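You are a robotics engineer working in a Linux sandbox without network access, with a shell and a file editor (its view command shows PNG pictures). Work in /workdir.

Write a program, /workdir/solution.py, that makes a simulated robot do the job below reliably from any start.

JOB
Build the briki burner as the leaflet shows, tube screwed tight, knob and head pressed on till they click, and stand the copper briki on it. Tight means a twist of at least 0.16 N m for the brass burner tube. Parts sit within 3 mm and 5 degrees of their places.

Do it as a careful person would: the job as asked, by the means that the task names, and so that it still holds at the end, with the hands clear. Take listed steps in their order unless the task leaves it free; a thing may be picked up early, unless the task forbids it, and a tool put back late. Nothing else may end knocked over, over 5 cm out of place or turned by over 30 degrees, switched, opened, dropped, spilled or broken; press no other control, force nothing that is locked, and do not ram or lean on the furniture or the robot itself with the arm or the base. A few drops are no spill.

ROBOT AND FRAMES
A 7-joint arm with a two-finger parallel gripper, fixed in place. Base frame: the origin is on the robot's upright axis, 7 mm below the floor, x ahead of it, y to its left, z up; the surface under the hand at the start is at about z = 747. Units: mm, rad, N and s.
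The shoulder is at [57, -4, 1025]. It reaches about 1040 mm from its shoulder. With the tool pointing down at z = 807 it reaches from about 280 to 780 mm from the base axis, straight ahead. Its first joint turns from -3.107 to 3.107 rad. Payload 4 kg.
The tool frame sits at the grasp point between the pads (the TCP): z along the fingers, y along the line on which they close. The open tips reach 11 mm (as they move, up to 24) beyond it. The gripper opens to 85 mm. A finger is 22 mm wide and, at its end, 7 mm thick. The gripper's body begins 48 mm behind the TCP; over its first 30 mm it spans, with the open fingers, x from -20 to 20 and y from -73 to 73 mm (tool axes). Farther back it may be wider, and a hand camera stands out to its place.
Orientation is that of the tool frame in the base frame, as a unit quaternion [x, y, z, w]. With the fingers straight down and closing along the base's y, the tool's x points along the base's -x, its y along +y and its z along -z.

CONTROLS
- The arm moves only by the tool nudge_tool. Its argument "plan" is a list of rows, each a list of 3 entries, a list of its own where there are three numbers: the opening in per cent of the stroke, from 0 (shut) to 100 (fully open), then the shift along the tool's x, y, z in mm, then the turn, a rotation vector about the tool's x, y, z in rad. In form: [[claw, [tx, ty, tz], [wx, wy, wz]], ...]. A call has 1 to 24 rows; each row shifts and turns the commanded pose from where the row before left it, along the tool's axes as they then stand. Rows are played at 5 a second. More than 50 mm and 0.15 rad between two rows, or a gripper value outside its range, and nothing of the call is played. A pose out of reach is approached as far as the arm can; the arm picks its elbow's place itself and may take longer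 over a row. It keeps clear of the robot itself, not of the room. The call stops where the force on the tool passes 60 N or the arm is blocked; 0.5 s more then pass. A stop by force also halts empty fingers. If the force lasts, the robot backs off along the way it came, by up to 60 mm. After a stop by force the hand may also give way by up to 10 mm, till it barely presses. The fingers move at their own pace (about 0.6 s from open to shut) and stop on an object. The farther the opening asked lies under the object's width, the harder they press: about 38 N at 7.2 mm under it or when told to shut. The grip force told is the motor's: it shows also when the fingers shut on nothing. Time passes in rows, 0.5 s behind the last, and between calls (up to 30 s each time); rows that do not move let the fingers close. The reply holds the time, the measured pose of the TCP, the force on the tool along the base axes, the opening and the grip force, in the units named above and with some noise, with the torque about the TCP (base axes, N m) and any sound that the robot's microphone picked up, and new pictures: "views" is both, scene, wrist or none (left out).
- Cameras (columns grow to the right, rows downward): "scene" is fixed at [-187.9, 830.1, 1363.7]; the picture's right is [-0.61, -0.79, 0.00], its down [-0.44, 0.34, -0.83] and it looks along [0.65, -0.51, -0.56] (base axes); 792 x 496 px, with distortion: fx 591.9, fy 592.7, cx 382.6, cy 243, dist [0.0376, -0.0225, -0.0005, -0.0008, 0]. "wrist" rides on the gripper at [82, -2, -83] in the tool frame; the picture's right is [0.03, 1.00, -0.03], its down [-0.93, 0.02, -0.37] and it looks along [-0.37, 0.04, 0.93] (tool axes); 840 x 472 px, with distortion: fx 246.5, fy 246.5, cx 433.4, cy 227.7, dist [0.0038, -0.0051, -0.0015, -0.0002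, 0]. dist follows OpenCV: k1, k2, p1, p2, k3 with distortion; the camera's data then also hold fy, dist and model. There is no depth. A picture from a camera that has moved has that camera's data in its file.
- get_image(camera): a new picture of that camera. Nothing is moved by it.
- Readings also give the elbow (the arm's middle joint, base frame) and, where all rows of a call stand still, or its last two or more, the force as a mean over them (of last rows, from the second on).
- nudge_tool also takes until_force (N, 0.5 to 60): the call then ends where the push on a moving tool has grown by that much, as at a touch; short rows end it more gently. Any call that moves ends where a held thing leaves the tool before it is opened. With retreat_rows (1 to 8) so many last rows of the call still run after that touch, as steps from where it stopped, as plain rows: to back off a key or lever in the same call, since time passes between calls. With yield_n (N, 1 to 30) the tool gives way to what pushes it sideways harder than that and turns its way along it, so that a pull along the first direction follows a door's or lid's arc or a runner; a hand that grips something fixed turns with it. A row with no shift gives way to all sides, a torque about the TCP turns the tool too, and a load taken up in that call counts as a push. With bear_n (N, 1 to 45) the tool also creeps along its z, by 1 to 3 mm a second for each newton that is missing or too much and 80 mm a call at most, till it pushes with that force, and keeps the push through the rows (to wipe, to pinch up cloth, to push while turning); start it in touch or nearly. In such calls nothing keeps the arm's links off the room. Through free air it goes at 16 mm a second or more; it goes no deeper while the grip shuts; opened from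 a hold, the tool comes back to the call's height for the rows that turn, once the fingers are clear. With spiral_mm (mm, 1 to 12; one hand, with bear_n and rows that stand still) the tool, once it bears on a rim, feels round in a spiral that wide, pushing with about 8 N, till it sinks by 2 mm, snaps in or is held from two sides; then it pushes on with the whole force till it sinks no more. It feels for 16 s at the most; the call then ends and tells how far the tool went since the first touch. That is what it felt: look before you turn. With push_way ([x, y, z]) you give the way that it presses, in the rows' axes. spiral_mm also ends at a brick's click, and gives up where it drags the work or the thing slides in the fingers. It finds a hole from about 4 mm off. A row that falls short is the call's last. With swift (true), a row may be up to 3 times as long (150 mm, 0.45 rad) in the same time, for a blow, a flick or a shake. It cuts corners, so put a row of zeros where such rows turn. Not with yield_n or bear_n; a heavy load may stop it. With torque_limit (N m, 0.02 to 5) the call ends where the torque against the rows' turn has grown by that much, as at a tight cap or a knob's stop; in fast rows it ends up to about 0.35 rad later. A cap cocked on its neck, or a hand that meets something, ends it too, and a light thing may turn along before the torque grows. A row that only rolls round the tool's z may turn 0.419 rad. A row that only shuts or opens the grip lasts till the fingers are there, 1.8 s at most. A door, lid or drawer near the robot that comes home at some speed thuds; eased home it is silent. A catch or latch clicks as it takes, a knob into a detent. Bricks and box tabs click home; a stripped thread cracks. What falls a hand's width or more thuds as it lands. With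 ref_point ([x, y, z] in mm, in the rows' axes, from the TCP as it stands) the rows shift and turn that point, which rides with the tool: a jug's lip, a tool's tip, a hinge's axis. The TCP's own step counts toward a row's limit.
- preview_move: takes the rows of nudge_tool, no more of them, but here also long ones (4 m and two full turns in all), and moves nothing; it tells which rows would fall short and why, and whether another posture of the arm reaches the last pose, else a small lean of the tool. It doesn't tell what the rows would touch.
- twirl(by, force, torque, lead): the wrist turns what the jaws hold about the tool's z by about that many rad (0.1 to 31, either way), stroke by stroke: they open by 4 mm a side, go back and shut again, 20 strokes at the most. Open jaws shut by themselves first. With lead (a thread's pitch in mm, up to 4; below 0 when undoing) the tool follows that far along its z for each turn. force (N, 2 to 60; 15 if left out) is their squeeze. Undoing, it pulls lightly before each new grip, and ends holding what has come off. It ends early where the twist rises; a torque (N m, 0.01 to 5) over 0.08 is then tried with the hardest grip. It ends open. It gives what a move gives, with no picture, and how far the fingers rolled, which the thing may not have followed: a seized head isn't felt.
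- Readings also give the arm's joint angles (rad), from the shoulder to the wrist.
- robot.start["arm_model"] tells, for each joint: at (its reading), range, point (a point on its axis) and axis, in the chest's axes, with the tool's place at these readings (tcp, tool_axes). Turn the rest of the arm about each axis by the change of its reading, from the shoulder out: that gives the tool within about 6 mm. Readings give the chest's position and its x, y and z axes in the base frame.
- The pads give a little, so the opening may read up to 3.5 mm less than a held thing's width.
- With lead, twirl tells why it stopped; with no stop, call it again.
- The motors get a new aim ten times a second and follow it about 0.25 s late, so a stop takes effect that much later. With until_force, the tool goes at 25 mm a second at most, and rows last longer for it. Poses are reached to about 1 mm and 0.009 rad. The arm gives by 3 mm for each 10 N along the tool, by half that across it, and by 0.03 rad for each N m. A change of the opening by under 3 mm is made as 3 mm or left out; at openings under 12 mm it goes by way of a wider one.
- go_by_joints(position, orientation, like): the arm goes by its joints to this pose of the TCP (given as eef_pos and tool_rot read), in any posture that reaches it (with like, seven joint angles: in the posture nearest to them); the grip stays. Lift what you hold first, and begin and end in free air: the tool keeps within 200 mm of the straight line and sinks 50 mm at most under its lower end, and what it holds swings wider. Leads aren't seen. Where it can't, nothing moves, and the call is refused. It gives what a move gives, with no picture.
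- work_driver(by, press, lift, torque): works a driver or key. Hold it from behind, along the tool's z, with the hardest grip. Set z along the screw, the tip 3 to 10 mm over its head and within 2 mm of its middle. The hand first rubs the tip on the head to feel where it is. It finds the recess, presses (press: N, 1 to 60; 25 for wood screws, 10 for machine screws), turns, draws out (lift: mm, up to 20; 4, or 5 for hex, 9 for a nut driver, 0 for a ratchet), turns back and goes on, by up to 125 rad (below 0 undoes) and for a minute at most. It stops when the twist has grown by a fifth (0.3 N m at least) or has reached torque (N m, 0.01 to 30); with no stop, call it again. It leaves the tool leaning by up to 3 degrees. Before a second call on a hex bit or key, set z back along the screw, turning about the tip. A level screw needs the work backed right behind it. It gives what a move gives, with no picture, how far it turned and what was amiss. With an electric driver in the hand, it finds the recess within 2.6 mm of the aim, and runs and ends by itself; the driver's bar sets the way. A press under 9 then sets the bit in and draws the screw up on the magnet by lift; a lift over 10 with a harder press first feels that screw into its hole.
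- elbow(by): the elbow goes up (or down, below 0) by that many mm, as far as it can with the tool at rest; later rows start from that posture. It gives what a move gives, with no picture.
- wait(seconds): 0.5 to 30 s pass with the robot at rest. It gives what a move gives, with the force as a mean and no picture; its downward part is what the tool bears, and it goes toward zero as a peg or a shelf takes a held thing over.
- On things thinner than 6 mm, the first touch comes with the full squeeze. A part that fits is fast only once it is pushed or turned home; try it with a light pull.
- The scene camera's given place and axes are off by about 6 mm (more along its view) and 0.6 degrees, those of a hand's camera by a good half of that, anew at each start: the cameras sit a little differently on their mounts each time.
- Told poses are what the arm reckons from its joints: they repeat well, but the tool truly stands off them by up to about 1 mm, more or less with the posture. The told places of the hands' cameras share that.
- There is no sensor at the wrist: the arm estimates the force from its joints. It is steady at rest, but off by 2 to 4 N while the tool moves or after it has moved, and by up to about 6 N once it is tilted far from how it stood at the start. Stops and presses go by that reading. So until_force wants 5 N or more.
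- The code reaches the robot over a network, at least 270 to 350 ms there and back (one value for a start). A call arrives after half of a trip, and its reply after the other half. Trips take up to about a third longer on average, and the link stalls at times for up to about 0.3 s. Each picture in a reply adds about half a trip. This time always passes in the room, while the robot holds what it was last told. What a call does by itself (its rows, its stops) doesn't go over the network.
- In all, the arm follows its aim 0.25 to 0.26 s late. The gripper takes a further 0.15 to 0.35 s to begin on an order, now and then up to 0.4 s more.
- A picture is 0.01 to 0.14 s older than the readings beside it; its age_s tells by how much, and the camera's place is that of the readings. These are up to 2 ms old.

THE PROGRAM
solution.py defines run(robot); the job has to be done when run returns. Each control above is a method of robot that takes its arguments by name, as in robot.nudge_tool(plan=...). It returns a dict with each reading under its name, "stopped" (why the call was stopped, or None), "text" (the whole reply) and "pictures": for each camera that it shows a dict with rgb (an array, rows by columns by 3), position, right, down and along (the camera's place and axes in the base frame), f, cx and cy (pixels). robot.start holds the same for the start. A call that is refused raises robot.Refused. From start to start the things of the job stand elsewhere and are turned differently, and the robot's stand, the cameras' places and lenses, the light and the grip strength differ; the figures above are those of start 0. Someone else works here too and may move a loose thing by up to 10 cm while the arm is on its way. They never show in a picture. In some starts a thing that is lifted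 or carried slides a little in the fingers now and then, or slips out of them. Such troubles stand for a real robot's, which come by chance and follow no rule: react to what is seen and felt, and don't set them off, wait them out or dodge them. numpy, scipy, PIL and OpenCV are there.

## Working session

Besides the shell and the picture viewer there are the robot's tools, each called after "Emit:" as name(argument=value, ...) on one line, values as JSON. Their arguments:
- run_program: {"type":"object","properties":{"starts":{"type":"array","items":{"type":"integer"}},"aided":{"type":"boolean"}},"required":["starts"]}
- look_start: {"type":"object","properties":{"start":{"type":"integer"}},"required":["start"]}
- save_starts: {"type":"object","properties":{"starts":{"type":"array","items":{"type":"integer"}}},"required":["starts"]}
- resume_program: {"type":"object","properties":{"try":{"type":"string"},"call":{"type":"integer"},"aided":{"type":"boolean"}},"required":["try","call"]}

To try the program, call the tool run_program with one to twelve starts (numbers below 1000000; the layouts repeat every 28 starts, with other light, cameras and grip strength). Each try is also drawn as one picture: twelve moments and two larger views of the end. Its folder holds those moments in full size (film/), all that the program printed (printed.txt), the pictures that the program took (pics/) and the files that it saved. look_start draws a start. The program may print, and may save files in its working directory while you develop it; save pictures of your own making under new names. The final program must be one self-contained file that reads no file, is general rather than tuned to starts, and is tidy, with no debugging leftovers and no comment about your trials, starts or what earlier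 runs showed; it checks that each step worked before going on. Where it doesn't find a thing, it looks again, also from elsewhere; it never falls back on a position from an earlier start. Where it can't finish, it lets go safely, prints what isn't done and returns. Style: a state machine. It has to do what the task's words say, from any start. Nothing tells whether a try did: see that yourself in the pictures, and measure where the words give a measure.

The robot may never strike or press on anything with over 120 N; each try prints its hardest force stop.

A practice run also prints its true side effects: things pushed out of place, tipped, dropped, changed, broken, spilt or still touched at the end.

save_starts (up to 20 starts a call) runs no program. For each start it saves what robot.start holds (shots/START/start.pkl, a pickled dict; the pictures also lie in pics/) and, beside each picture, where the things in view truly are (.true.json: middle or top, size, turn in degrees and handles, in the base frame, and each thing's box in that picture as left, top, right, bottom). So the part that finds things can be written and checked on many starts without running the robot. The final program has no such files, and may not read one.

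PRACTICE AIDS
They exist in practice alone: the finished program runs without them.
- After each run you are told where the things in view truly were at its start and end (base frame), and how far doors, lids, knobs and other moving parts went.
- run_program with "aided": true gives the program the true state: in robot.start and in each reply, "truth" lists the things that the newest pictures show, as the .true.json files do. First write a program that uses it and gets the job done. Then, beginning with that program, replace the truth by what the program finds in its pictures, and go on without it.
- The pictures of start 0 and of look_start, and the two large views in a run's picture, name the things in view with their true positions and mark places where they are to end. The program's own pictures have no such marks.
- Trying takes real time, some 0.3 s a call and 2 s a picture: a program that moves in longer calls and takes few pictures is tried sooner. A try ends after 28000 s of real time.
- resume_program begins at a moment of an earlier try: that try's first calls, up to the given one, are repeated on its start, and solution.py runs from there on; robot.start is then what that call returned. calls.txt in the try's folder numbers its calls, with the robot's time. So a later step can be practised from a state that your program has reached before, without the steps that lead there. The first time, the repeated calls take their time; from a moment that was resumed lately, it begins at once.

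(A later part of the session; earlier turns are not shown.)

```bash
cd /workdir && cat src/c_shapes.py src/f_bench.py src/g_grasp.py
```

```text
# ---------------------------------------------------------------- shapes

def ring(radius, z, count=40):
    angle = np.arange(count) * TAU / count
    return np.c_[radius * np.cos(angle), radius * np.sin(angle), np.full(count, float(z))]


def lathed(*profile):
    """A convex solid of revolution from (radius, height) pairs."""
    return np.vstack([ring(radius, z) for radius, z in profile])


def oblong(length, width, z):
    return np.array([[-1, -1, 0], [1, -1, 0], [1, 1, 0], [-1, 1, 0]]) * [length / 2, width / 2, 0] + z * Z


def box(xs, ys, zs):
    return np.array(list(itertools.product(xs, ys, zs)), float)


def plate(outline, thickness):
    return np.array([(x, side * thickness / 2, z) for x, z in outline for side in (-1, 1)])


def rod(start, end, radius):
    """A round bar between two (x, z) points."""
    slope = about_y(np.arctan2(end[0] - start[0], end[1] - start[1]))
    return np.vstack([ring(radius, 0, 16) @ slope.T + [x, 0, z] for x, z in (start, end)])


def spread_out(points, count):
    """So many of the points, as far from each other as may be."""
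    chosen, gap = [], norm(points - points.mean(0))
    for _ in range(count):
        chosen.append(points[gap.argmax()])
        gap = np.minimum(gap, norm(points - chosen[-1]))
    return np.array(chosen)


def skin_of(solids, spacing):
    """Points about so far apart on the surface of solids."""
    points = []
    for solid in solids:
        for a, b, c in solid[ConvexHull(solid).simplices]:
            u, v = np.meshgrid(*(np.linspace(0, 1, int(2 * norm(end - a) / spacing) + 2) for end in (b, c)))
            points.append(a + np.outer(u[u + v <= 1], b - a) + np.outer(v[u + v <= 1], c - a))
    points = np.vstack([*solids, *points])
    return points[np.unique(np.rint(points / spacing), axis=0, return_index=True)[1]]


class Shape:
    """What a thing looks like, in its own frame (z up from its foot).

    solids: convex pieces, whose joint outline is looked for, from the height floor upward.
    paint: the name of its colour.
    marks: loops on faces that look up, each with +1 if it is brighter outside, -1 if inside, else 0.
    """

    def __init__(self, solids, paint, marks=(), floor=-1.0):
        self.solids, self.paint, self.marks, self.floor = solids, paint, marks, floor

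    def scaled(self, scale):
        return Shape([scale * solid for solid in self.solids], self.paint,
                     [(scale * loop, sign) for loop, sign in self.marks], scale * self.floor)

    def above(self, floor):
        return Shape(self.solids, self.paint, self.marks, floor)

    def at(self, pose):
        return [pose(solid) for solid in self.solids]

    def corners(self):
        return np.vstack(self.solids)

    def faces(self):
        return [np.unique(ConvexHull(solid).equations.round(4), axis=0) for solid in self.solids]

    def distance(self, points):
        """About how far points lie outside; below 0 they are inside."""
        return np.min([(points @ face[:, :3].T + face[:, 3]).max(-1) for face in self.faces], 0)

    def skin(self):
        return skin_of(self.solids, 3)

    def probes(self):
        """Points spread just under the surface."""
        low, high = self.corners.min(0), self.corners.max(0)
        points = np.random.default_rng(0).uniform(low, high, (6000, 3))
        depth = -self.distance(points)
        return spread_out(points[(depth > 1.5) & (depth < 5) & (points[:, 2] > min(self.floor, high[2]) - 5)], 48)


# The tank's x axis points at its valve stem, a support's away from its arm, the briki's along its handle.
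TANK_RADIUS, TANK_TOP = 75.0, 46.5
STEM, STEM_TOP = np.array([50.5, 0.0, 50.3]), 63.2
BOSS_TOP, STUD_TOP = 62.7, 74.7
SOCKET_FLOOR, SOCKET_TOP = 47.0, 72.2
SOCKETS = [Pose(57.9 * heading(angle), about_z(angle)) for angle in np.radians([60, 180, -60])]
TUBE_SHOULDER, TUBE_LENGTH = 45.5, 60.0
SUPPORT_LENGTH, SUPPORT_THICKNESS = 96.0, 6.3
BLOCK_TOP, SLOT_FLOOR, SLOT_PITCH, SLOT_LEAN = 27.7, 7.6, 42.2, -0.05
BRIKI_RIM, BRIKI_HEIGHT = 31.3, 78.0

SLEEVES = [socket(box((-10, 10), (-6.8, 6.8), (TANK_TOP, SOCKET_TOP))) for socket in SOCKETS]
DRUM = lathed((TANK_RADIUS, 6), (TANK_RADIUS, 42), (74.2, 45), (71.5, TANK_TOP))
SHAPES = {
    "tank": Shape([DRUM, *SLEEVES, lathed((13, TANK_TOP), (13, BOSS_TOP), (5, STUD_TOP))], "blue"),
    "drum": Shape([DRUM], "blue", floor=20),
    "sockets": Shape(SLEEVES, "steel", [(socket(oblong(13.5, 7.15, SOCKET_TOP)), 1) for socket in SOCKETS]
                     + [(socket(oblong(19.9, 13.6, SOCKET_TOP)), -1) for socket in SOCKETS], floor=np.inf),
    "knob": Shape([lathed((13.5, 0), (13.5, 16), (12.8, 18.6), (11.5, 20))], "black"),
    "tube": Shape([lathed((14.8, 0), (14.8, 16)), lathed((10.6, 16), (10.6, TUBE_SHOULDER)),
                   lathed((6.3, TUBE_SHOULDER), (6.3, 58.5), (5.2, TUBE_LENGTH))], "brass"),
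    "shield": Shape([lathed((40.3, 0), (40.3, 16.8))], "steel",
                    [(ring(40.3, 16.8), 0), (ring(7.35, 2.8), 0)], floor=16),
    "head": Shape([lathed((17, 0), (17, 14)), lathed((17.9, 14), (17.9, 17), (12, 19), (1, 20))], "brass",
                  [(ring(17.8, 17.1), 0)], floor=15),
    "support": Shape([plate([(-6.35, 0), (6.35, 0), (6.35, 92), (2.3, 96), (-6.35, 96)], SUPPORT_THICKNESS),
                      plate([(-6.35, 84.5), (-6.35, 96), (-35.85, 96), (-35.85, 89.7)], SUPPORT_THICKNESS)], "black"),
    "block": Shape([box((-36.85, 36.85), (-63.3, 63.3), (0, BLOCK_TOP))], "wood",
                   [(oblong(73.7, 126.6, BLOCK_TOP), 0)], floor=24),
    "briki": Shape([lathed((35, 0), (38.5, 5), (39, 14), (36.5, 32), (28.5, 60)),
                    lathed((28.5, 60), (BRIKI_RIM, BRIKI_HEIGHT - 1), (BRIKI_RIM, BRIKI_HEIGHT)),
                    rod((29, 61), (46, 73), 2.7), rod((46, 73), (71, 84), 2.7), rod((71, 84), (125, 104), 6)],
                   "copper", [(ring(BRIKI_RIM - 0.6, BRIKI_HEIGHT), 0)]),
}

# The ways in which things can rest on the table, the usual one first.
UPRIGHT = Pose()
RESTS = {
    "block": [UPRIGHT],
    "knob": [UPRIGHT],
    "tube": [Pose(17.1 * Z, about_y(np.radians(98.3))), UPRIGHT],
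    "shield": [UPRIGHT],
    "head": [UPRIGHT],
    "support": [Pose(SUPPORT_THICKNESS / 2 * Z, turn(side * TAU / 4 * X)) for side in (1, -1)],
    "briki": [UPRIGHT],
}


def finger_solids(opening):
    """The fingers, their links and the palm in the tool frame."""
    tip, half = tip_reach(opening), opening / 2
    knuckle = box((-20, 20), (half + 3, half + 25), [tip - 44])
    finger = [box((-11, 11), (half, half + 7.5), (tip - 38, tip)),
              np.vstack([box((-8, 8), (half + 5, half + 11), [tip - 3]),
                         box((-11, 11), (half + 1, half + 16), [tip - 44])]),
              np.vstack([knuckle, box((-14, 14), (half + 20, half + 36), [tip - 62]),
                         box((-20, 20), (8, 66), [-85])])]
    return finger + [solid * [1, -1, 1] for solid in finger] + [box((-21, 21), (-30, 30), (-85, -47))]


@functools.cache
def hand_balls(opening):
    """The hand as balls (x, y, z, radius) in the tool frame: fingers, links, body, cameras and wrist."""
    solids = finger_solids(opening)
    fingers, links = skin_of(solids[0:2] + solids[3:5], 5), skin_of([solids[2], *solids[5:]], 12)
    return np.vstack([np.c_[fingers, np.zeros(len(fingers))], np.c_[links, np.full(len(links), 2)],
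                      [(0, 0, -z, 46) for z in range(125, 320, 30)], [(-35, 0, -120, 32), (55, 0, -115, 26)],
                      [(85, y, -95, 30) for y in (-10, 10)], [(70, y, -160, 27) for y in (-30, 0, 30)]])


# ---------------------------------------------------------------- what is known of the bench

SUPPORTS = ["support 1", "support 2", "support 3"]
ROUND = ("knob", "tube", "shield", "head")


def kind_of(name):
    return name.split()[0]


def is_round(kind, pose):
    """Whether a thing in this pose looks the same from all sides."""
    return kind in ROUND and abs(pose.axis[2]) > 0.99


def belief(fit):
    return fit.quality * fit.inside * fit.outside


class Bench:
    """The table's height, the scale of the set, and the place of each thing that is not in the hand.

    A place is the name of the thing's carrier, or None for the table, and its pose on that.
    """

    def __init__(self):
        self.centre = np.array([550.0, 330.0, 742.0])
        self.mount = np.zeros(6)
        self.places = {}
        self.clutter = None
        self.rescale(0.95)

    @property
    def table(self):
        return self.centre[2]

    def rescale(self, scale):
        self.scale = scale
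        self.shapes = {kind: shape.scaled(scale) for kind, shape in SHAPES.items()}

    def sized(self, pose):
        return Pose(self.scale * pose.p, pose.R)

    def shape(self, name):
        return self.shapes[kind_of(name)]

    def below(self, point):
        return np.array([point[0], point[1], self.table])

    def pose_at(self, carrier, pose):
        return self.pose(carrier) @ pose if carrier else pose

    def pose(self, name):
        return self.pose_at(*self.places[name])

    def carrier(self, name):
        return self.places[name][0]

    def put(self, name, pose, carrier=None):
        self.places[name] = carrier, self.pose(carrier).inverse() @ pose if carrier else pose

    def riders(self, carrier):
        return [name for name in self.places if self.carrier(name) == carrier]

    def is_vacant(self, carrier, pose, name):
        """Whether no other thing than the named one is at a place."""
        return all(norm(self.places[other][1].p - pose.p) > 12 for other in self.riders(carrier) if other != name)

    def solids(self, names):
        return [solid for name in names for solid in self.shape(name).at(self.pose(name))]

    def middle(self, name):
        return self.pose(name)(self.shape(name).probes.mean(0))

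    def top(self, *names):
        return np.vstack(self.solids(names))[:, 2].max()

    def slots(self, lean):
        """The poses in which a support can stand in the block: for each slot, both ways round."""
        return [[self.sized(Pose([0, k * SLOT_PITCH, SLOT_FLOOR], about_z(yaw) @ about_y(lean)))
                 for yaw in (0, np.pi)] for k in (-1, 0, 1)]

    # ------------------------------------------------------------ measuring a thing where it was last seen

    def sight(self, name, view, screens=()):
        """Measures a thing where it was last seen; tells whether it is there."""
        pose, screens = self.pose(name), [*screens, *self.solids(self.riders(name))]
        if name == "tank":
            return self.sight_tank([view], screens)
        if self.carrier(name) == "block":
            return self.sight("block", view) and self.slotted([view], self.pose(name)) > 0.3
        turns = not is_round(kind_of(name), pose)
        fit = Fit([view], self.shape(name), level(pose), (4, 4, 0, 0.05 * turns), 8, screens)
        dbg('sight', name, fit.values, 'q %.2f in %.2f shown %.2f' % (fit.quality, fit.inside, fit.shown))
        if fit.quality * fit.inside < (0.5 if name == "block" else 0.2):
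            return False
        self.put(name, fit.pose, self.carrier(name))
        return True

    def sight_tank(self, views, screens):
        """The sockets measure the tank. Where they are hidden, its outline tells whether it has stayed."""
        place = level(self.pose("tank"))
        fit = Fit(views, self.shapes["sockets"], place, (3, 3, 0, 0.01), 5, screens)
        dbg('tank', fit.values, 'q %.2f n %d shown %.2f' % (fit.quality, fit.count, fit.shown))
        if fit.count < 20:
            fit = Fit(views, self.shapes["drum"], place, (5, 5, 0, 0), 5, screens)
            dbg('drum', fit.values, 'q %.2f n %d in %.2f' % (fit.quality, fit.count, fit.inside))
            return fit.quality * fit.inside > 0.25 and norm(fit.values) < 3
        if fit.quality > 0.7:
            self.put("tank", fit.pose)
        return fit.quality > 0.7

    def sight_seated(self, name, view):
        """The pose of a part on or just above its seat, or None if the view doesn't show it there."""
        kind, shape = kind_of(name), self.shape(name)
        if kind == "support":
            shape = shape.above(self.scale * (SOCKET_TOP - SOCKET_FLOOR + 5))
        spread = (4, 4, 0, 0.05) if kind == "briki" else (0.5, 0.5, 6, 0)
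        fit = Fit([view], shape, level(self.pose(name)), spread, 6)
        dbg('seated', name, fit.values, 'q %.2f in %.2f shown %.2f' % (fit.quality, fit.inside, fit.shown))
        return fit.pose if fit.quality * fit.inside > 0.25 and fit.shown > 0.3 else None

    def slotted(self, views, pose):
        """How well views bear out a support that stands in the block at this pose."""
        shape = self.shapes["support"].above(self.scale * (BLOCK_TOP - SLOT_FLOOR + 6))
        fit = Fit(nearest_views(views, pose(shape.probes.mean(0))), shape, level(pose), (1, 1, 1, 0.03), 3)
        return fit.quality * fit.inside

    # ------------------------------------------------------------ searching

    def spot(self, name, views, centre, reach, screens=()):
        """Searches views for a thing resting within reach of centre; tells whether it is there."""
        if name == "tank":
            return self.spot_tank(views, centre, reach, screens)
        kind, fits = kind_of(name), []
        for rest in RESTS[kind]:
            fits += search(views, self.shape(name), self.sized(rest), self.below(centre), reach, is_round(kind, rest))
        fits = [fit for fit in fits if belief(fit) > 0.25 and fit.shown > 0.6 and self.is_vacant(None, fit.pose, name)
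                and not (kind == "head" and self.is_pierced(views, fit.pose))]
        dbg('spot', name, [(f.pose.p.round().tolist(), round(np.degrees(f.pose.tilt)), round(float(belief(f)), 2)) for f in sorted(fits, key=belief)[::-1][:3]])
        if fits:
            self.put(name, max(fits, key=belief).pose)
        return bool(fits)

    def spot_drum(self, views, centre, reach, rise):
        """Where the tank stands, but not how it is turned; rise tells how far off the table's height may be."""
        fits = search(views, self.shapes["drum"], UPRIGHT, self.below(centre), reach, True, rise)
        best = max(fits, key=belief, default=None)
        dbg('spot drum', best and (best.pose.p, belief(best)))
        return Pose(self.below(best.pose.p)) if best and belief(best) > 0.1 else None

    def spot_tank(self, views, centre, reach, screens):
        found = self.spot_drum(views, centre, reach, 0)
        if not found:
            return False
        views = nearest_views(views, found.p + 70 * Z)
        shifted = Pose(found.p, self.pose("tank").R)
        for pose in (shifted, face_tank(views, found, self.scale)):
            self.put("tank", pose)
            if self.sight_tank(views, [*screens, *self.solids(self.riders("tank"))]):
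                return True
        self.put("tank", shifted)
        return False

    def spot_supports(self, names, views):
        """Gives the names to the supports that stand in the block."""
        found = []
        for ways in self.slots(SLOT_LEAN):
            scores = [self.slotted(views, self.pose_at("block", pose)) for pose in ways]
            dbg('slot', np.array(scores))
            if max(scores) > 0.4:
                found.append(("block", ways[np.argmax(scores)]))
        for name in self.riders("block"):
            del self.places[name]
        self.places.update(zip((name for name in names if name not in self.places), found))

    def is_pierced(self, views, pose):
        """Whether a round brass thing is dark in the middle, as a nut is."""
        top = pose.p + 18 * self.scale * Z
        dips = [np.median(view.colours(view.project(top + ring(8, 0, 12))[None])[..., 2])
                - view.colours(view.project(grid(top, 3, 1)))[..., 2].min() for view in nearest_views(views, top)]
        return bool(dips) and np.mean(dips) > 0.5


class Room:
    """Tells how near the robot comes to the things on the bench."""

    AMPLE = 30.0

    def __init__(self, bench, kinematics, without=()):
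        self.table, self.kinematics = bench.table, kinematics
        skins = [bench.pose(name)(bench.shape(name).skin) for name in bench.places if name not in without]
        self.trees = [(cKDTree(np.vstack(skins)), 0.0)] if skins else []
        if bench.clutter:
            self.trees.append((bench.clutter.tree, 6.0))

    def gap(self, points, radii=0.0):
        bound = np.max(radii) + self.AMPLE + 6
        return min([self.AMPLE] + [(tree.query(points, distance_upper_bound=bound)[0] - radii).min() - doubt
                                   for tree, doubt in self.trees])

    def clearance(self, pose, opening):
        """The least gap round the hand and forearm; below 0 if they touch the table."""
        q = self.kinematics.postures(pose)[0]
        balls = hand_balls(round(opening))
        points = np.vstack([pose(balls[:, :3]), np.linspace(*self.kinematics.chain(q)[:2], 8)])
        radii = np.r_[balls[:, 3], np.full(8, 55)]
        if (points[:, 2] - radii).min() < self.table + 0.5:
            return -1.0
        return min(self.gap(points[pick], radii[pick]) for pick in (radii < 10, radii >= 10))

    def hardship(self, poses, opening):
        """A cost for taking the hand through poses; infinite if it can't be done."""
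        slack = min(self.kinematics.slack(pose) for pose in poses)
        clearance = self.AMPLE
        for pose in poses:
            if slack < 0 or clearance < 2:
                break
            clearance = min(clearance, self.clearance(pose, opening))
        if slack < 0 or clearance < 2:
            return np.inf
        roll = abs(self.kinematics.solve(poses[0])[6])
        return 2 * max(0, 0.35 - slack) + 5 / clearance - 5 / self.AMPLE + 0.05 * roll


# ---------------------------------------------------------------- grasps

class Grasp:
    """The pads' middle line runs through point along R's z, and the tips reach up to depth beyond it.

    point and R are in the frame of a part that stands at pose; the tips keep above the height floor.
    """

    def __init__(self, pose, floor, point, R, width, depth, least, play=18.0, cost=0.0):
        self.width, self.opening = width, min(STROKE, width + play)
        self.slant = np.arccos(np.clip(-R[2, 2], -1, 1))
        down = -(pose.R @ R)[2]
        lowest = pose(point)[2] - 11 * abs(down[0]) - (self.opening / 2 + 7.5) * abs(down[1])
        reach = min(depth, (lowest - floor) / max(down[2], 0.1))
        self.is_sound = reach >= least and down[2] > 0.5 and abs(down[1]) < 0.3
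        self.tool = Pose(point + R[:, 2] * (reach - tip_reach(width)), R)
        self.cost = cost + 0.3 * self.slant + 1.5 * abs(down[1]) + 0.7 * np.arccos(min(down[2], 1))


def grasps_of(kind, pose, scale, table):
    """The ways to take a part that stands at pose, the best first."""
    def turned(yaws, slants):
        return [fingers_down(yaw) @ about_y(slant) for yaw in np.radians(yaws) for slant in np.radians(slants)]

    all_round, any_slant, s = np.arange(0, 360, 15), np.arange(-180, 180, 7.5), scale
    if kind == "support":
        found = [Grasp(pose, table + 1.5, s * np.array([-2, 0, 84]), R, SUPPORT_THICKNESS * s, 14, 8)
                 for R in turned((0, 180), any_slant)]
        found += [Grasp(pose, table + 1.5, s * np.array([-14.75, 0, 91]), R, 42.2 * s, 9, 0, 14, 1.5)
                  for R in turned((90, 270), any_slant)]
    elif kind == "briki":
        found = [Grasp(pose, table + 3, s * 77 * Z, R, 2 * BRIKI_RIM * s, 14, 8, 20, 0.5 * abs(R[1, 1]))
                 for R in turned(all_round, any_slant)]
    else:
        height, width, depth, least = {"knob": (12 * s, 27 * s, 7, 0), "head": (15.5 * s, 35.8 * s, 10, 3),
                                       "shield": (11 * s, 80.6 * s, 8, 0),
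                                       "tube": (16 * s + 15.5, 21.2 * s, 9, -2)}[kind]
        yaws = all_round if abs(pose.axis[2]) > 0.9 else np.add.outer((0, 180), np.arange(-16, 17, 4)).ravel()
        found = [Grasp(pose, table + 1.5, height * Z, R, width, depth, least) for R in turned(yaws, any_slant)]
    return sorted((grasp for grasp in found if grasp.is_sound), key=lambda grasp: grasp.cost)


def cheapest(options, hardship):
    """The option, of (cost, option) pairs in rising order, with the least cost plus hardship."""
    least, best = np.inf, None
    for cost, option in options:
        if cost >= least:
            break
        total = cost + hardship(option)
        if total < least:
            least, best = total, option
    return least, best
```

```bash
cd /workdir && cat src/d_fit.py src/e_find.py; cat dev/hook.py; cat tmp/ed.py tmp/o.sh
```

```text
# ---------------------------------------------------------------- pictures

def log_colours(rgb):
    """Red over green, blue over green and brightness, as logarithms."""
    level = np.log(np.maximum(rgb, 0) + 8.0)
    return np.stack([level[..., 0] - level[..., 1], level[..., 2] - level[..., 1], level.mean(-1)], -1)


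def ramp(value, none, full):
    return np.clip((value - none) / (full - none), 0, 1)


# Each paint: how well log colours, taken against the table's, match it; and the way they change into it.
PAINTS = {
    "table": (lambda r, b, v: ramp(abs(r), 0.085, 0.045) * ramp(abs(b), 0.17, 0.09), (0, 0, 0)),
    "slate": (lambda r, b, v: ramp(b - r, 0.1, 0.18) * ramp(b - r, 0.75, 0.6), (0, 0, 0)),
    "blue": (lambda r, b, v: ramp(b - r, 0.3, 0.6), (-0.5, 1, 0)),
    "brass": (lambda r, b, v: ramp(r - b + 0.3 * np.maximum(v, 0), 0.3, 0.65), (1, -0.4, 0.1)),
    "black": (lambda r, b, v: ramp(r, 0.04, 0.1) * ramp(b, -0.5, -0.25) * ramp(v, 0.25, -0.1), (0.5, 0.3, -1)),
    "steel": (lambda r, b, v: ramp(r, 0.02, 0.07) * ramp(b, -0.1, 0) * ramp(v, -0.1, 0.15), (0.7, 0.5, 0.6)),
    "wood": (lambda r, b, v: ramp(r - b, 0.15, 0.3) * ramp(b, -0.6, -0.4) * ramp(v, -0.6, -0.3), (1, -0.3, 0.5)),
    "copper": (lambda r, b, v: ramp(r, 0.07, 0.14) * ramp(v - r, 0.35, 0.05), (1, -0.2, -0.1)),
}
# Highlights outshine the outlines of these, so only their redness is gone by.
GLEAMING = ("brass", "copper")


def mean_of(arrays):
    return np.concatenate([[0.0], *arrays]).mean()


def hull(points):
    """Indices of the convex hull of 2D points; the inside lies to the left of its edges."""
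    return cv2.convexHull(points.astype(np.float32), returnPoints=False)[:, 0]


def depth_within(polygon, points):
    """How far points lie inside a convex polygon; below 0 they are outside."""
    edge = np.roll(polygon, -1, 0) - polygon
    inward = unit(np.c_[-edge[:, 1], edge[:, 0]])
    return (points @ inward.T - (polygon * inward).sum(1)).min(-1)


class View:
    """A picture and its camera. mount is the shared correction of the hand camera's given place."""

    FIELD = 1.45

    def __init__(self, picture, mount=None, tool=None, opening=None):
        self.image = cv2.GaussianBlur(picture["rgb"].astype(np.float32), (0, 0), 0.7)
        self.size = np.array(self.image.shape[1::-1])
        self.focal = np.array([picture["f"], picture.get("fy", picture["f"])])
        self.middle = np.array([picture["cx"], picture["cy"]])
        self.distortion = np.array(picture.get("dist", np.zeros(5)), float)
        self.given = Pose(picture["position"], np.column_stack([picture[k] for k in ("right", "down", "along")]))
        self.mount = np.zeros(6) if mount is None else mount
        self.tool = tool
        self.beside_fingers = self.uncovered([tool(solid) for solid in finger_solids(opening)] if tool else [], 3)

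    @property
    def camera(self):
        return self.given @ Pose(self.mount[:3], turn(self.mount[3:]))

    def flat(self, points):
        """Where points fall on the plane one unit before the lens."""
        local = self.camera.inverse()(points)
        return local[..., :2] / np.maximum(local[..., 2:], 1.0)

    def pixels_of(self, flat):
        k1, k2, p1, p2, _ = self.distortion
        x, y = flat[..., 0], flat[..., 1]
        r = np.minimum(x * x + y * y, self.FIELD ** 2)
        gain = 1 + k1 * r + k2 * r * r
        return self.middle + self.focal * np.stack([x * gain + 2 * p1 * x * y + p2 * (r + 2 * x * x),
                                                    y * gain + 2 * p2 * x * y + p1 * (r + 2 * y * y)], -1)

    def project(self, points):
        return self.pixels_of(self.flat(points))

    def uncovered(self, solids, margin):
        """A mask of the pixels that these solids leave free."""
        mask = np.ones(self.image.shape[:2], np.uint8)
        for solid in solids:
            flat = self.flat(solid)
            outline = [self.pixels_of(flat[hull(flat)]).astype(np.int32)]
            cv2.fillPoly(mask, outline, 0)
            cv2.polylines(mask, outline, True, 0, 2 * margin)
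        return mask

    def shows(self, points, screens=()):
        """Which points are in the picture and not covered by the fingers or by the screens."""
        flat = self.flat(points)
        pixels = self.pixels_of(flat)
        inside = (norm(flat) < self.FIELD) & ((pixels > 4) & (pixels < self.size - 5)).all(-1)
        index = np.where(inside[..., None], pixels, 0).astype(int)
        mask = self.beside_fingers & self.uncovered(screens, 3) if len(screens) else self.beside_fingers
        return inside & (mask[index[..., 1], index[..., 0]] > 0)

    def sample(self, pixels, image=None):
        pixels = pixels.astype(np.float32)
        return cv2.remap(self.image if image is None else image, pixels[..., 0], pixels[..., 1],
                         cv2.INTER_LINEAR, borderMode=cv2.BORDER_REPLICATE)

    def table_colour(self):
        colours = log_colours(self.image[::4, ::4]).reshape(-1, 3)
        green = colours[(colours[:, 0] < 0.03) & (colours[:, 0] + colours[:, 1] < -0.15) & (colours[:, 2] > 3.7)]
        if not len(green):
            return np.median(colours, 0)
        return np.median(green[green[:, 1] < np.percentile(green[:, 1], 12) + 0.1], 0)

    def colours(self, pixels):
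        """The log colours at rows of pixels, taken against the table's."""
        return log_colours(self.sample(pixels)) - self.table_colour

    def painted(self, pixels, paint):
        return PAINTS[paint][0](*np.moveaxis(self.colours(pixels), -1, 0))

    def paint_on(self, points, paint, screens):
        """How well each of the points that are shown matches a paint."""
        return self.painted(self.project(points)[None], paint)[0][self.shows(points, screens)]

    def table_round(self, points):
        """How well the picture matches the table just outside the outline of points."""
        points = points[hull(self.flat(points))]
        pixels = self.project(points)
        return self.painted((pixels + 5 * unit(pixels - pixels.mean(0)))[None], "table")[0][self.shows(points)]


class Edges:
    """Points on the edges of a shape that one view shows, and where the picture has those edges."""

    STEP = 0.25

    def __init__(self, view, shape, pose, screens):
        self.view, self.paint = view, shape.paint
        flats = [view.flat(solid) for solid in shape.at(pose)]
        corners = [hull(flat) for flat in flats]
        loops = [(solid[index], 0, True) for solid, index in zip(shape.solids, corners)]
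        if (view.camera.p - pose.p) @ pose.axis > 0:
            loops += [(loop[::-1], sign, False) for loop, sign in shape.marks]
        found = [np.zeros((0, 7))]
        for number, (loop, sign, outline) in enumerate(loops):
            points, normals = self.along(loop, pose)
            keep = np.ones(len(points), bool)
            if outline:
                keep = points[:, 2] > shape.floor
                beyond = view.flat(pose(points)) + normals * 1.5 / view.focal[0]
                for other, (flat, index) in enumerate(zip(flats, corners)):
                    if other != number:
                        keep &= depth_within(flat[index], beyond) < 0
            found.append(np.c_[points, normals, np.tile([sign, outline], (len(points), 1))][keep])
        found = np.vstack(found)
        self.expected = len(found)
        found = found[view.shows(pose(found[:, :3]), screens)]
        self.points, self.normals, self.signs, self.outline = found[:, :3], found[:, 3:5], found[:, 5:6], found[:, 6:]
        self.pixels = view.project(pose(self.points))

    def along(self, loop, pose):
        """Points about 3 pixels apart along a loop, with their outward normals in the picture."""
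        closed = np.vstack([loop, loop[:1]])
        legs = np.diff(self.view.flat(pose(closed)), axis=0) * self.view.focal
        run = np.r_[0, np.cumsum(norm(legs))]
        count = int(np.clip(run[-1] / 3, 8, 160))
        at = (np.arange(count) + 0.5) * run[-1] / count
        leg = np.searchsorted(run, at) - 1
        share = (at - run[leg]) / (run[leg + 1] - run[leg])
        return closed[leg] + share[:, None] * (closed[leg + 1] - closed[leg]), unit(legs[leg][:, ::-1] * [1, -1])

    def strengths(self, reach, by_tone):
        """Offsets along the normals, and how strong an edge of the right kind lies at each."""
        offsets = np.arange(-reach - 0.75, reach + 0.8, self.STEP)
        lines = self.pixels[:, None] + self.normals[:, None] * offsets[:, None]
        aside = self.normals[:, None, ::-1] * [1, -1]
        rgb = sum(self.view.sample(lines + k * aside) for k in (-1, 0, 1)) / 3
        change = (rgb[:, 6:] - rgb[:, :-6]) / (rgb.mean((1, 2), keepdims=True) + 20)
        of_mark = np.where(self.signs == 0, norm(change), 1.7 * self.signs * change[..., 0])
        tone = log_colours(rgb) @ PAINTS[self.paint][1]
        inward = tone[:, :-6] - tone[:, 6:]
        if by_tone:
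            of_outline = 2 * inward
        elif self.paint in GLEAMING:
            of_outline = 4 * (change[..., 1] - change[..., 0])
        else:
            of_outline = norm(change) * (inward > 0)
        return offsets[3:-3], np.where(self.outline, of_outline, of_mark)

    def match(self, slide, reach):
        """Slides the whole pattern to where it fits best, then takes the best edge within reach of each point."""
        offsets, strength = self.strengths(slide + reach, by_tone=slide > 0)
        centre = np.zeros(len(self.points))
        if slide:
            shifts = np.mgrid[-slide:slide + 1, -slide:slide + 1].reshape(2, -1).T
            shifts = shifts[norm(shifts) <= slide]
            index = np.rint((self.normals @ shifts.T - offsets[0]) / self.STEP).astype(int)
            score = np.take_along_axis(np.tanh(strength / 0.4), index, 1).mean(0)
            centre = self.normals @ shifts[np.argmax(score * (1 - 0.15 * norm(shifts) / slide))]
        strength = np.where(abs(offsets - centre[:, None]) <= reach, strength, 0)
        peak = strength.max(1, keepdims=True)
        near_peak = abs(offsets - offsets[strength.argmax(1)][:, None]) <= 1
        weight = np.maximum(strength - 0.75 * peak, 1e-9) * near_peak
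        self.offsets = (weight * offsets).sum(1) / weight.sum(1)
        self.seen = peak[:, 0] > 0.06

    def misses(self, pose):
        """How many pixels each seen edge lies from where the pose puts it."""
        moved = self.view.project(pose(self.points)) - self.pixels
        return ((moved * self.normals).sum(1) - self.offsets)[self.seen]


class Fit:
    """Fits a shape to views. place turns parameters into a pose; spread tells how far each may stray from 0.

    quality is the share of the visible edge points that the pictures bear out,
    count is their number, and shown their share of all edge points.
    inside tells how well the thing has its paint, outside how much bare table is seen round it.
    """

    def __init__(self, views, shape, place, spread, slide=10, screens=()):
        spread = np.array(spread, float)
        values = np.zeros(len(spread))
        for slide, reach in ((slide, 4), (slide // 2, 3), (0, 2), (0, 1.5)):
            edges = self.edges(views, shape, place(values * spread), screens, slide, reach)
            if edges:
                values = self.solve(edges, place, values, spread, reach / 3)
        self.values = values * spread
        self.pose = place(self.values)
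        edges = self.edges(views, shape, self.pose, screens, 0, 3.5)
        self.count = sum(len(e.points) for e in edges)
        self.shown = self.count / max(1, sum(e.expected for e in edges))
        self.quality = sum((e.seen & (abs(e.offsets) < 1.1)).sum() for e in edges) / max(self.count, 12)
        self.inside = mean_of(e.view.paint_on(self.pose(shape.probes), shape.paint, screens) for e in edges)
        self.outside = mean_of(e.view.table_round(self.pose(shape.corners)) for e in edges)

    @staticmethod
    def edges(views, shape, pose, screens, slide, reach):
        edges = [Edges(view, shape, pose, screens) for view in views]
        edges = [e for e in edges if len(e.points) >= 6]
        for e in edges:
            e.match(slide, reach)
        return edges

    @staticmethod
    def solve(edges, place, values, spread, softness):
        def residuals(values):
            pose = place(values * spread)
            miss = np.concatenate([e.misses(pose) for e in edges]) / softness
            return np.r_[np.sign(miss) * np.sqrt(np.log1p(miss ** 2)), values]

        return least_squares(residuals, values, method="lm", max_nfev=15 * (len(values) + 1)).x


# ---------------------------------------------------------------- finding things

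def level(pose):
    """Parameters for a fit: a shift, then a turn about the upright."""
    return lambda values: Pose(pose.p + values[:3], about_z(values[3]) @ pose.R)


def paint_share(views, points, paint):
    """How well the views that show them match a paint at rows of points."""
    total = weight = 0
    for view in views:
        shown = view.shows(points)
        total = total + shown * view.painted(view.project(points), paint)
        weight = weight + shown
    return total / (weight + 0.1)


def grid(centre, reach, step):
    offsets = np.arange(-reach, reach + step / 2, step)
    return centre + offsets[:, None, None] * X + offsets[None, :, None] * Y


def blobs(views, paint, centre, reach, radius, count):
    """The places round centre, at its height, where a patch of a paint stands out best."""
    step = float(np.clip(radius / 4, 3, 8))
    points = grid(centre, reach + 2 * radius, step)
    share = paint_share(views, points, paint)
    table = paint_share(views, points, "table")
    inner, outer = 0.5 * radius / step, 1.2 * radius / step
    score = ((ndimage.gaussian_filter(share, inner) - 0.8 * ndimage.gaussian_filter(share, outer))
             * ramp(ndimage.gaussian_filter(table, outer), 0.05, 0.4))
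    peaks = ((score == ndimage.maximum_filter(score, 2 * int(radius / step) + 1)) & (score > 0.08)
             & (norm(points - centre) < reach))
    return points[peaks][np.argsort(-score[peaks])[:count]]


def nearest_views(views, point, count=3):
    showing = [view for view in views if view.shows(point + ring(15, 0, 6)).all()]
    return sorted(showing, key=lambda view: norm(view.camera.p - point))[:count]


def best_overlap(views, shape, rest, spot, radius, yaws):
    """The pose near a spot in which a resting shape is best covered by its paint."""
    probes = rest(shape.probes)
    middle = probes.mean(0) * [1, 1, 0]
    places = grid(spot, 0.6 * radius, 0.15 * radius).reshape(-1, 3)
    turned = np.array([(probes - middle) @ about_z(yaw).T for yaw in yaws])
    points = (places[:, None, None] + turned).reshape(-1, len(probes), 3)
    score = paint_share(views, points, shape.paint).mean(1).reshape(len(places), len(yaws))
    place, yaw = np.unravel_index(np.argmax(score - 0.02 * norm(places - spot)[:, None] / radius), score.shape)
    return Pose(places[place], about_z(yaws[yaw])) @ (rest + -middle)


def search(views, shape, rest, centre, reach, is_round, rise=0.0):
    """Fits of a shape resting on the table within reach of centre, which lies on the table."""
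    probes = rest(shape.probes)
    radius = np.sqrt(ConvexHull(probes[:, :2]).volume / np.pi) + 1
    height = np.percentile(probes[:, 2], 60) * Z
    fits = []
    for spot in blobs(views, shape.paint, centre + height, reach, radius, 8 if reach > 250 else 4):
        near = nearest_views(views, spot)
        if not near:
            continue
        halves = [[0.0]] if is_round else np.arange(0, TAU, TAU / 36).reshape(2, -1)
        for yaws in halves:
            guess = best_overlap(near, shape, rest, spot - height, radius, yaws)
            fits.append(Fit(near, shape, level(guess), (10, 10, rise, 0 if is_round else 0.3), 6))
    return fits


def face_tank(views, pose, scale):
    """Turns a tank's pose so that its sockets and its stem are where the views have them."""
    yaws = np.arange(0, TAU, TAU / 240)
    rims = np.vstack([socket(oblong(16.7, 10.4, SOCKET_TOP)) for socket in SOCKETS])
    holes = np.vstack([socket(oblong(6, 1, SOCKET_TOP)) for socket in SOCKETS])
    score = 0
    for points, weights in ((rims, (1, -1, 1)), (holes, (0, 0, -1)), (STEM + ring(4, 1, 6), (1, -1, 0))):
        turned = np.array([Pose(pose.p, about_z(yaw))(scale * points) for yaw in yaws])
        for view in views:
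            values = view.colours(view.project(turned)) @ weights
            score = score + ((values - np.median(values)) * view.shows(turned)).mean(1)
    return Pose(pose.p, about_z(yaws[np.argmax(score)]))


def calibrate(views, guess, scale, rise):
    """Finds the tank's pose and scale, and corrects the hand camera's mount, from views all round the tank.

    rise tells how far off the guess may be in height.
    """
    drum, sockets = SHAPES["drum"].scaled(scale), SHAPES["sockets"].scaled(scale)
    edges, poses = [], []
    for view in views:
        fit = max((Fit([view], drum, level(guess + up * Z), (20, 20, 20, 0), slide=14) for up in (-20, 0, 20)),
                  key=lambda fit: fit.quality * fit.inside)
        fit = Fit([view], sockets, level(face_tank([view], fit.pose, scale)), (10, 10, 10, 0.1), slide=4)
        if fit.quality > 0.6 and fit.shown > 0.5:
            edges += Fit.edges([view], sockets, fit.pose, (), 0, 1.5)
            poses.append(fit.pose)
    if len(edges) < 3:
        raise Setback("the tank's sockets were not made out")
    mount, start = views[0].mount, Pose(guess.p, poses[0].R)

    def place(values):
        mount[:] = values[5:]
        return Pose(start.p + values[:3], about_z(values[3]) @ start.R * (1 + values[4]))

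    spread = np.array([30, 30, rise, 0.3, 0.1, 4, 4, 4, 0.006, 0.006, 0.006])
    values = np.zeros(len(spread))
    for softness in (10, 2, 0.5):
        values = Fit.solve(edges, place, values, spread, softness)
    edges = Fit.edges([e.view for e in edges], sockets, place(values * spread), (), 0, 2.5)
    values = Fit.solve(edges, place, values, spread, 0.5) * spread
    pose = place(values)
    agreement = [(abs(e.misses(pose)) < 1).sum() / len(e.points) for e in edges]
    dbg('calib', len(edges), np.array(agreement), mount[:3], mount[3:] * 1000, pose.p, scale * (1 + values[4]))
    if min(agreement) < 0.5:
        mount[:] = 0
        raise Setback("the views of the tank do not agree")
    return Pose(pose.p, about_z(pose.yaw)), scale * (1 + values[4])


def filled(mask):
    """The convex hull of a mask."""
    whole = np.zeros(mask.shape, np.uint8)
    if mask.any():
        cv2.fillConvexPoly(whole, cv2.convexHull(cv2.findNonZero(mask.astype(np.uint8))), 1)
    return whole > 0


def largest(mask):
    labels, _ = ndimage.label(mask)
    return mask & (labels == np.argmax(np.bincount(labels.ravel(), mask.ravel())))


class Clutter:
    """Heights of everything on the work table and its neighbour that is no part of the job."""

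    CELL, TALL = 5.0, 300.0
    GLASS_RADIUS, GLASS_HEIGHT = 38.5, 92.0

    def __init__(self, views, centre, known):
        self.cells = grid(centre, 750, self.CELL)
        pixels = [view.project(self.cells) for view in views]
        shown = [view.shows(self.cells) for view in views]
        green, slate = ([ndimage.binary_opening(seen & (view.painted(at, paint) > 0.5))
                        for view, at, seen in zip(views, pixels, shown)] for paint in ("table", "slate"))
        self.table = filled(largest(np.any(green, 0)))
        neighbour = filled(largest(np.any(slate, 0) & ~self.table))
        bare = [g & self.table | b & neighbour for g, b in zip(green, slate)]
        open_to_view = np.any([view.shows(self.cells, known) for view in views], 0)
        taken = open_to_view & ~np.any(bare, 0)
        limit = self.easel_heights(taken)
        taken = ndimage.binary_opening(taken & (self.table | neighbour), np.ones((4, 4)))
        self.heights = taken * np.minimum(self.carved(views, bare), limit)
        for glass in self.glasses(views, centre, known):
            under = norm((self.cells - glass)[..., :2]) < self.GLASS_RADIUS + 4
            if (open_to_view & (self.table | neighbour))[under].mean() > 0.7:
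                self.heights[under] = np.maximum(self.heights[under], self.GLASS_HEIGHT + 4)
        lowest = ndimage.minimum_filter(self.heights, 3)
        walls = [self.cells[(lowest <= z) & (self.heights > z)] + z * Z for z in np.arange(0, self.TALL, 10)]
        self.tree = cKDTree(np.vstack([*walls, (self.cells + self.heights[..., None] * Z)[self.heights > 0]]))

    def easel_heights(self, taken):
        """A bound on the heights: what is as wide as a leaflet's easel slopes up away from the robot."""
        wide = ndimage.distance_transform_edt(ndimage.distance_transform_edt(taken) < 16) < 24
        index = np.indices(taken.shape)
        outward = np.moveaxis(unit(self.cells[..., :2]), -1, 0)
        behind = np.cumprod([ndimage.map_coordinates(taken, index - k * outward, order=0) for k in range(32)], 0)
        return np.where(wide, 40 + 1.7 * self.CELL * behind.sum(0), self.TALL)

    def carved(self, views, bare):
        """For each cell, the least height at which some view sees bare table behind it."""
        heights = np.full(self.table.shape, self.TALL)
        for view, mask in zip(views, bare):
            eye = view.camera.p - self.cells[0, 0]
            for z in np.arange(20, min(self.TALL, 0.8 * eye[2]), 10):
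                gain = eye[2] / (eye[2] - z)
                behind = ndimage.affine_transform(mask, np.eye(2) * gain, eye[:2] / self.CELL * (1 - gain), order=0)
                heights[behind] = np.minimum(heights[behind], z + 10)
        return heights

    def glasses(self, views, centre, known):
        """Drinking glasses hide no table; they are found by edges that run round at the height of their rims."""
        points = grid(centre + self.GLASS_HEIGHT * Z, 600, 2.0)
        offsets = grid(np.zeros(3), 44, 2.0)
        rim = 1.0 * (abs(norm(offsets) - self.GLASS_RADIUS) < 3)
        across = rim * np.exp(2j * np.arctan2(offsets[..., 1], offsets[..., 0]))
        total = weight = 0
        for view in views:
            red = np.log(view.sample(view.project(points))[..., 0] + 8)
            slope = np.gradient(red, axis=0) + 1j * np.gradient(red, axis=1)
            shown = view.shows(points, known) * np.exp(-(norm(points - view.camera.p) / 450) ** 2)
            total = total + shown * slope ** 2 / (abs(slope) ** 2 + 0.012 ** 2)
            weight = weight + shown
        score = ((cv2.filter2D(total.real, -1, across.real) + cv2.filter2D(total.imag, -1, across.imag))
                 / (cv2.filter2D(weight, -1, rim) + 0.2 * rim.sum()))
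        return points[(score == ndimage.maximum_filter(score, 31)) & (score > 0.38)]

    def on_table(self, point, margin):
        index = np.rint((point + ring(margin, 0, 8) - self.cells[0, 0])[:, :2] / self.CELL).astype(int)
        return self.table[tuple(np.clip(index, 0, len(self.table) - 1).T)].all()



# ---- dev hook
import pickle as _pk, builtins as _b, traceback as _tb
np.set_printoptions(suppress=True,precision=2,linewidth=200)
_out=None;_log=[]
def dbg(*a,truth_of=None):
    if _out and a: _b.print(*a,file=_out,flush=True)
    h=truth_of
    if h and h.load:
        T=[t for t in (_log[-1].get('truth') or []) if t['name'].split()[-1]==kind_of(h.load)]
        if not T: return
        c=np.vstack(h.bench.shape(h.load).solids);P=h.carried();c=P((c.max(0)+c.min(0))/2)
        t=min(T,key=lambda t:norm(c-t['centre']));dbg('   TRUE',h.load,(t['centre']-c)@h.arm.pose.R,'tilt',t['tilt'],'vs %.0f'%np.degrees(P.tilt),'w',h.arm.width)
def print(*a):
    dbg('PRINT',*a)
class _Spy:
    def __init__(s,r): s._r=r; s.start=r.start; s.Refused=r.Refused; s.n=0; s.np=0; s.last=r.start; _log.append(r.start|{'tag':'start'})
    def __getattr__(s,name):
        f=getattr(s._r,name)
        def g(**k):
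            import sys
            fr=sys._getframe(1);st=[]
            while fr and len(st)<8: st.append(fr.f_code.co_name); fr=fr.f_back
            tag='<'.join([x for x in st if x not in('call','play','run','<module>','_run_code','_run_module_as_main')][:3])
            try: r=f(**k)
            except s.Refused as e: dbg('  REFUSED',name,e); raise
            if 'time' in r:
                s.last=r; s.n+=1
                dbg('  #%d %s %s t%.0f'%(s.n,tag,{a:b for a,b in k.items() if a not in('plan','push_way','position','orientation','like')} or '',r['time']),r['eef_pos'],'F',r['force'],'w',r['grip_width'],'q3 %.2f'%r['joint angles'][2])
                for l in r['text'].split('\n'):
                    if not l.startswith(('time','eef_pos','tool_rot','force','wrist_torque','grip_','joint','elbow','chest','pictures','mean force')): dbg('      |',l[:230])
            if r.get('pictures'): s.np+=1
            _log.append(s.last|{'pictures':{}}|r|{'tag':tag,'args':k,'name':name})
            return r
        return g
_run=run
def run(robot):
    global _out
    _out=open('out.txt','w')
    try: _run(_Spy(robot))
    except Exception: dbg(_tb.format_exc()); raise
    finally:
        for r in _log:
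            r['pictures']={c:p|{'rgb':cv2.imencode('.png',p['rgb'],[cv2.IMWRITE_PNG_COMPRESSION,1])[1]} for c,p in (r.get('pictures') or {}).items()}
        _pk.dump(_log,open('log.pkl','wb'))
import glob
def sub(p,a,b,n=1):
    p=glob.glob('/workdir/src/%s*'%p)[0] if '/' not in p else p
    t=open(p).read(); assert a in t,(p,a); open(p,'w').write(t.replace(a,b) if n==0 else t.replace(a,b,n))
def between(p,a,b,new):
    p=glob.glob('/workdir/src/%s*'%p)[0] if '/' not in p else p
    t=open(p).read(); i=t.index(a); j=t.index(b,i+1) if b else len(t); open(p,'w').write(t[:i]+new+t[j:])
#!/bin/sh
# o.sh RUN [from-pattern] [to-pattern]
f=$(ls -d /workdir/runs/$1* | head -1)/out.txt
sed -n "/${2:-.}/,/${3:-ZZZZ}/p" $f | sed 's/np.float64//g; s/array//g' | tr -s ' ' | cut -c1-${W:-170}
```

```bash
cd /workdir && grep -h -B3 -A3 REFUSED runs/020_start3[24]/out.txt | tr -s ' ' | cut -c1-260 | head -60
```

```text
 #73 go<move<rise t209 [417.3, 231.8, 821.4] F [1.4, 0.0, 0.1] w 19.9 q3 0.07
STATE carry tube
 #74 go<move<travel t211 [417.9, 231.8, 882.0] F [-0.1, 0.6, -0.2] w 19.9 q3 0.00
 REFUSED go_by_joints it found no way there; nothing moved
PRINT tube: go_by_joints was refused: it found no way there; nothing moved
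STATE recover tube
 #75 go<move<rise t213 [418.3, 231.9, 931.9] F [0.8, 1.1, -0.5] w 19.9 q3 -0.04
STATE carry tube
 REFUSED go_by_joints it found no way there; nothing moved
PRINT tube: go_by_joints was refused: it found no way there; nothing moved
STATE recover tube
 #76 go<move<rise t215 [417.6, 231.4, 981.8] F [-0.2, 0.1, -0.8] w 19.9 q3 -0.07
STATE carry tube
 REFUSED go_by_joints it found no way there; nothing moved
PRINT tube: go_by_joints was refused: it found no way there; nothing moved
STATE recover tube
 #77 go<move<rise t217 [418.1, 231.3, 1031.8] F [-0.1, 1.2, -1.8] w 19.9 q3 -0.09
--
STATE carry tube
 #46 go<move<travel t146 [664.4, 419.9, 1027.7] F [-0.6, -0.2, -2.5] w 21.1 q3 0.01
 #47 swing<travel<carry t152 [866.8, 318.8, 1082.4] F [-2.3, -2.7, -2.6] w 21.1 q3 0.03
 REFUSED go_by_joints it found no way there; nothing moved
PRINT tube: go_by_joints was refused: it found no way there; nothing moved
STATE recover tube
 #48 go<move<rise t154 [866.9, 318.9, 1081.7] F [-2.3, -2.8, -2.5] w 21.1 q3 0.03
```

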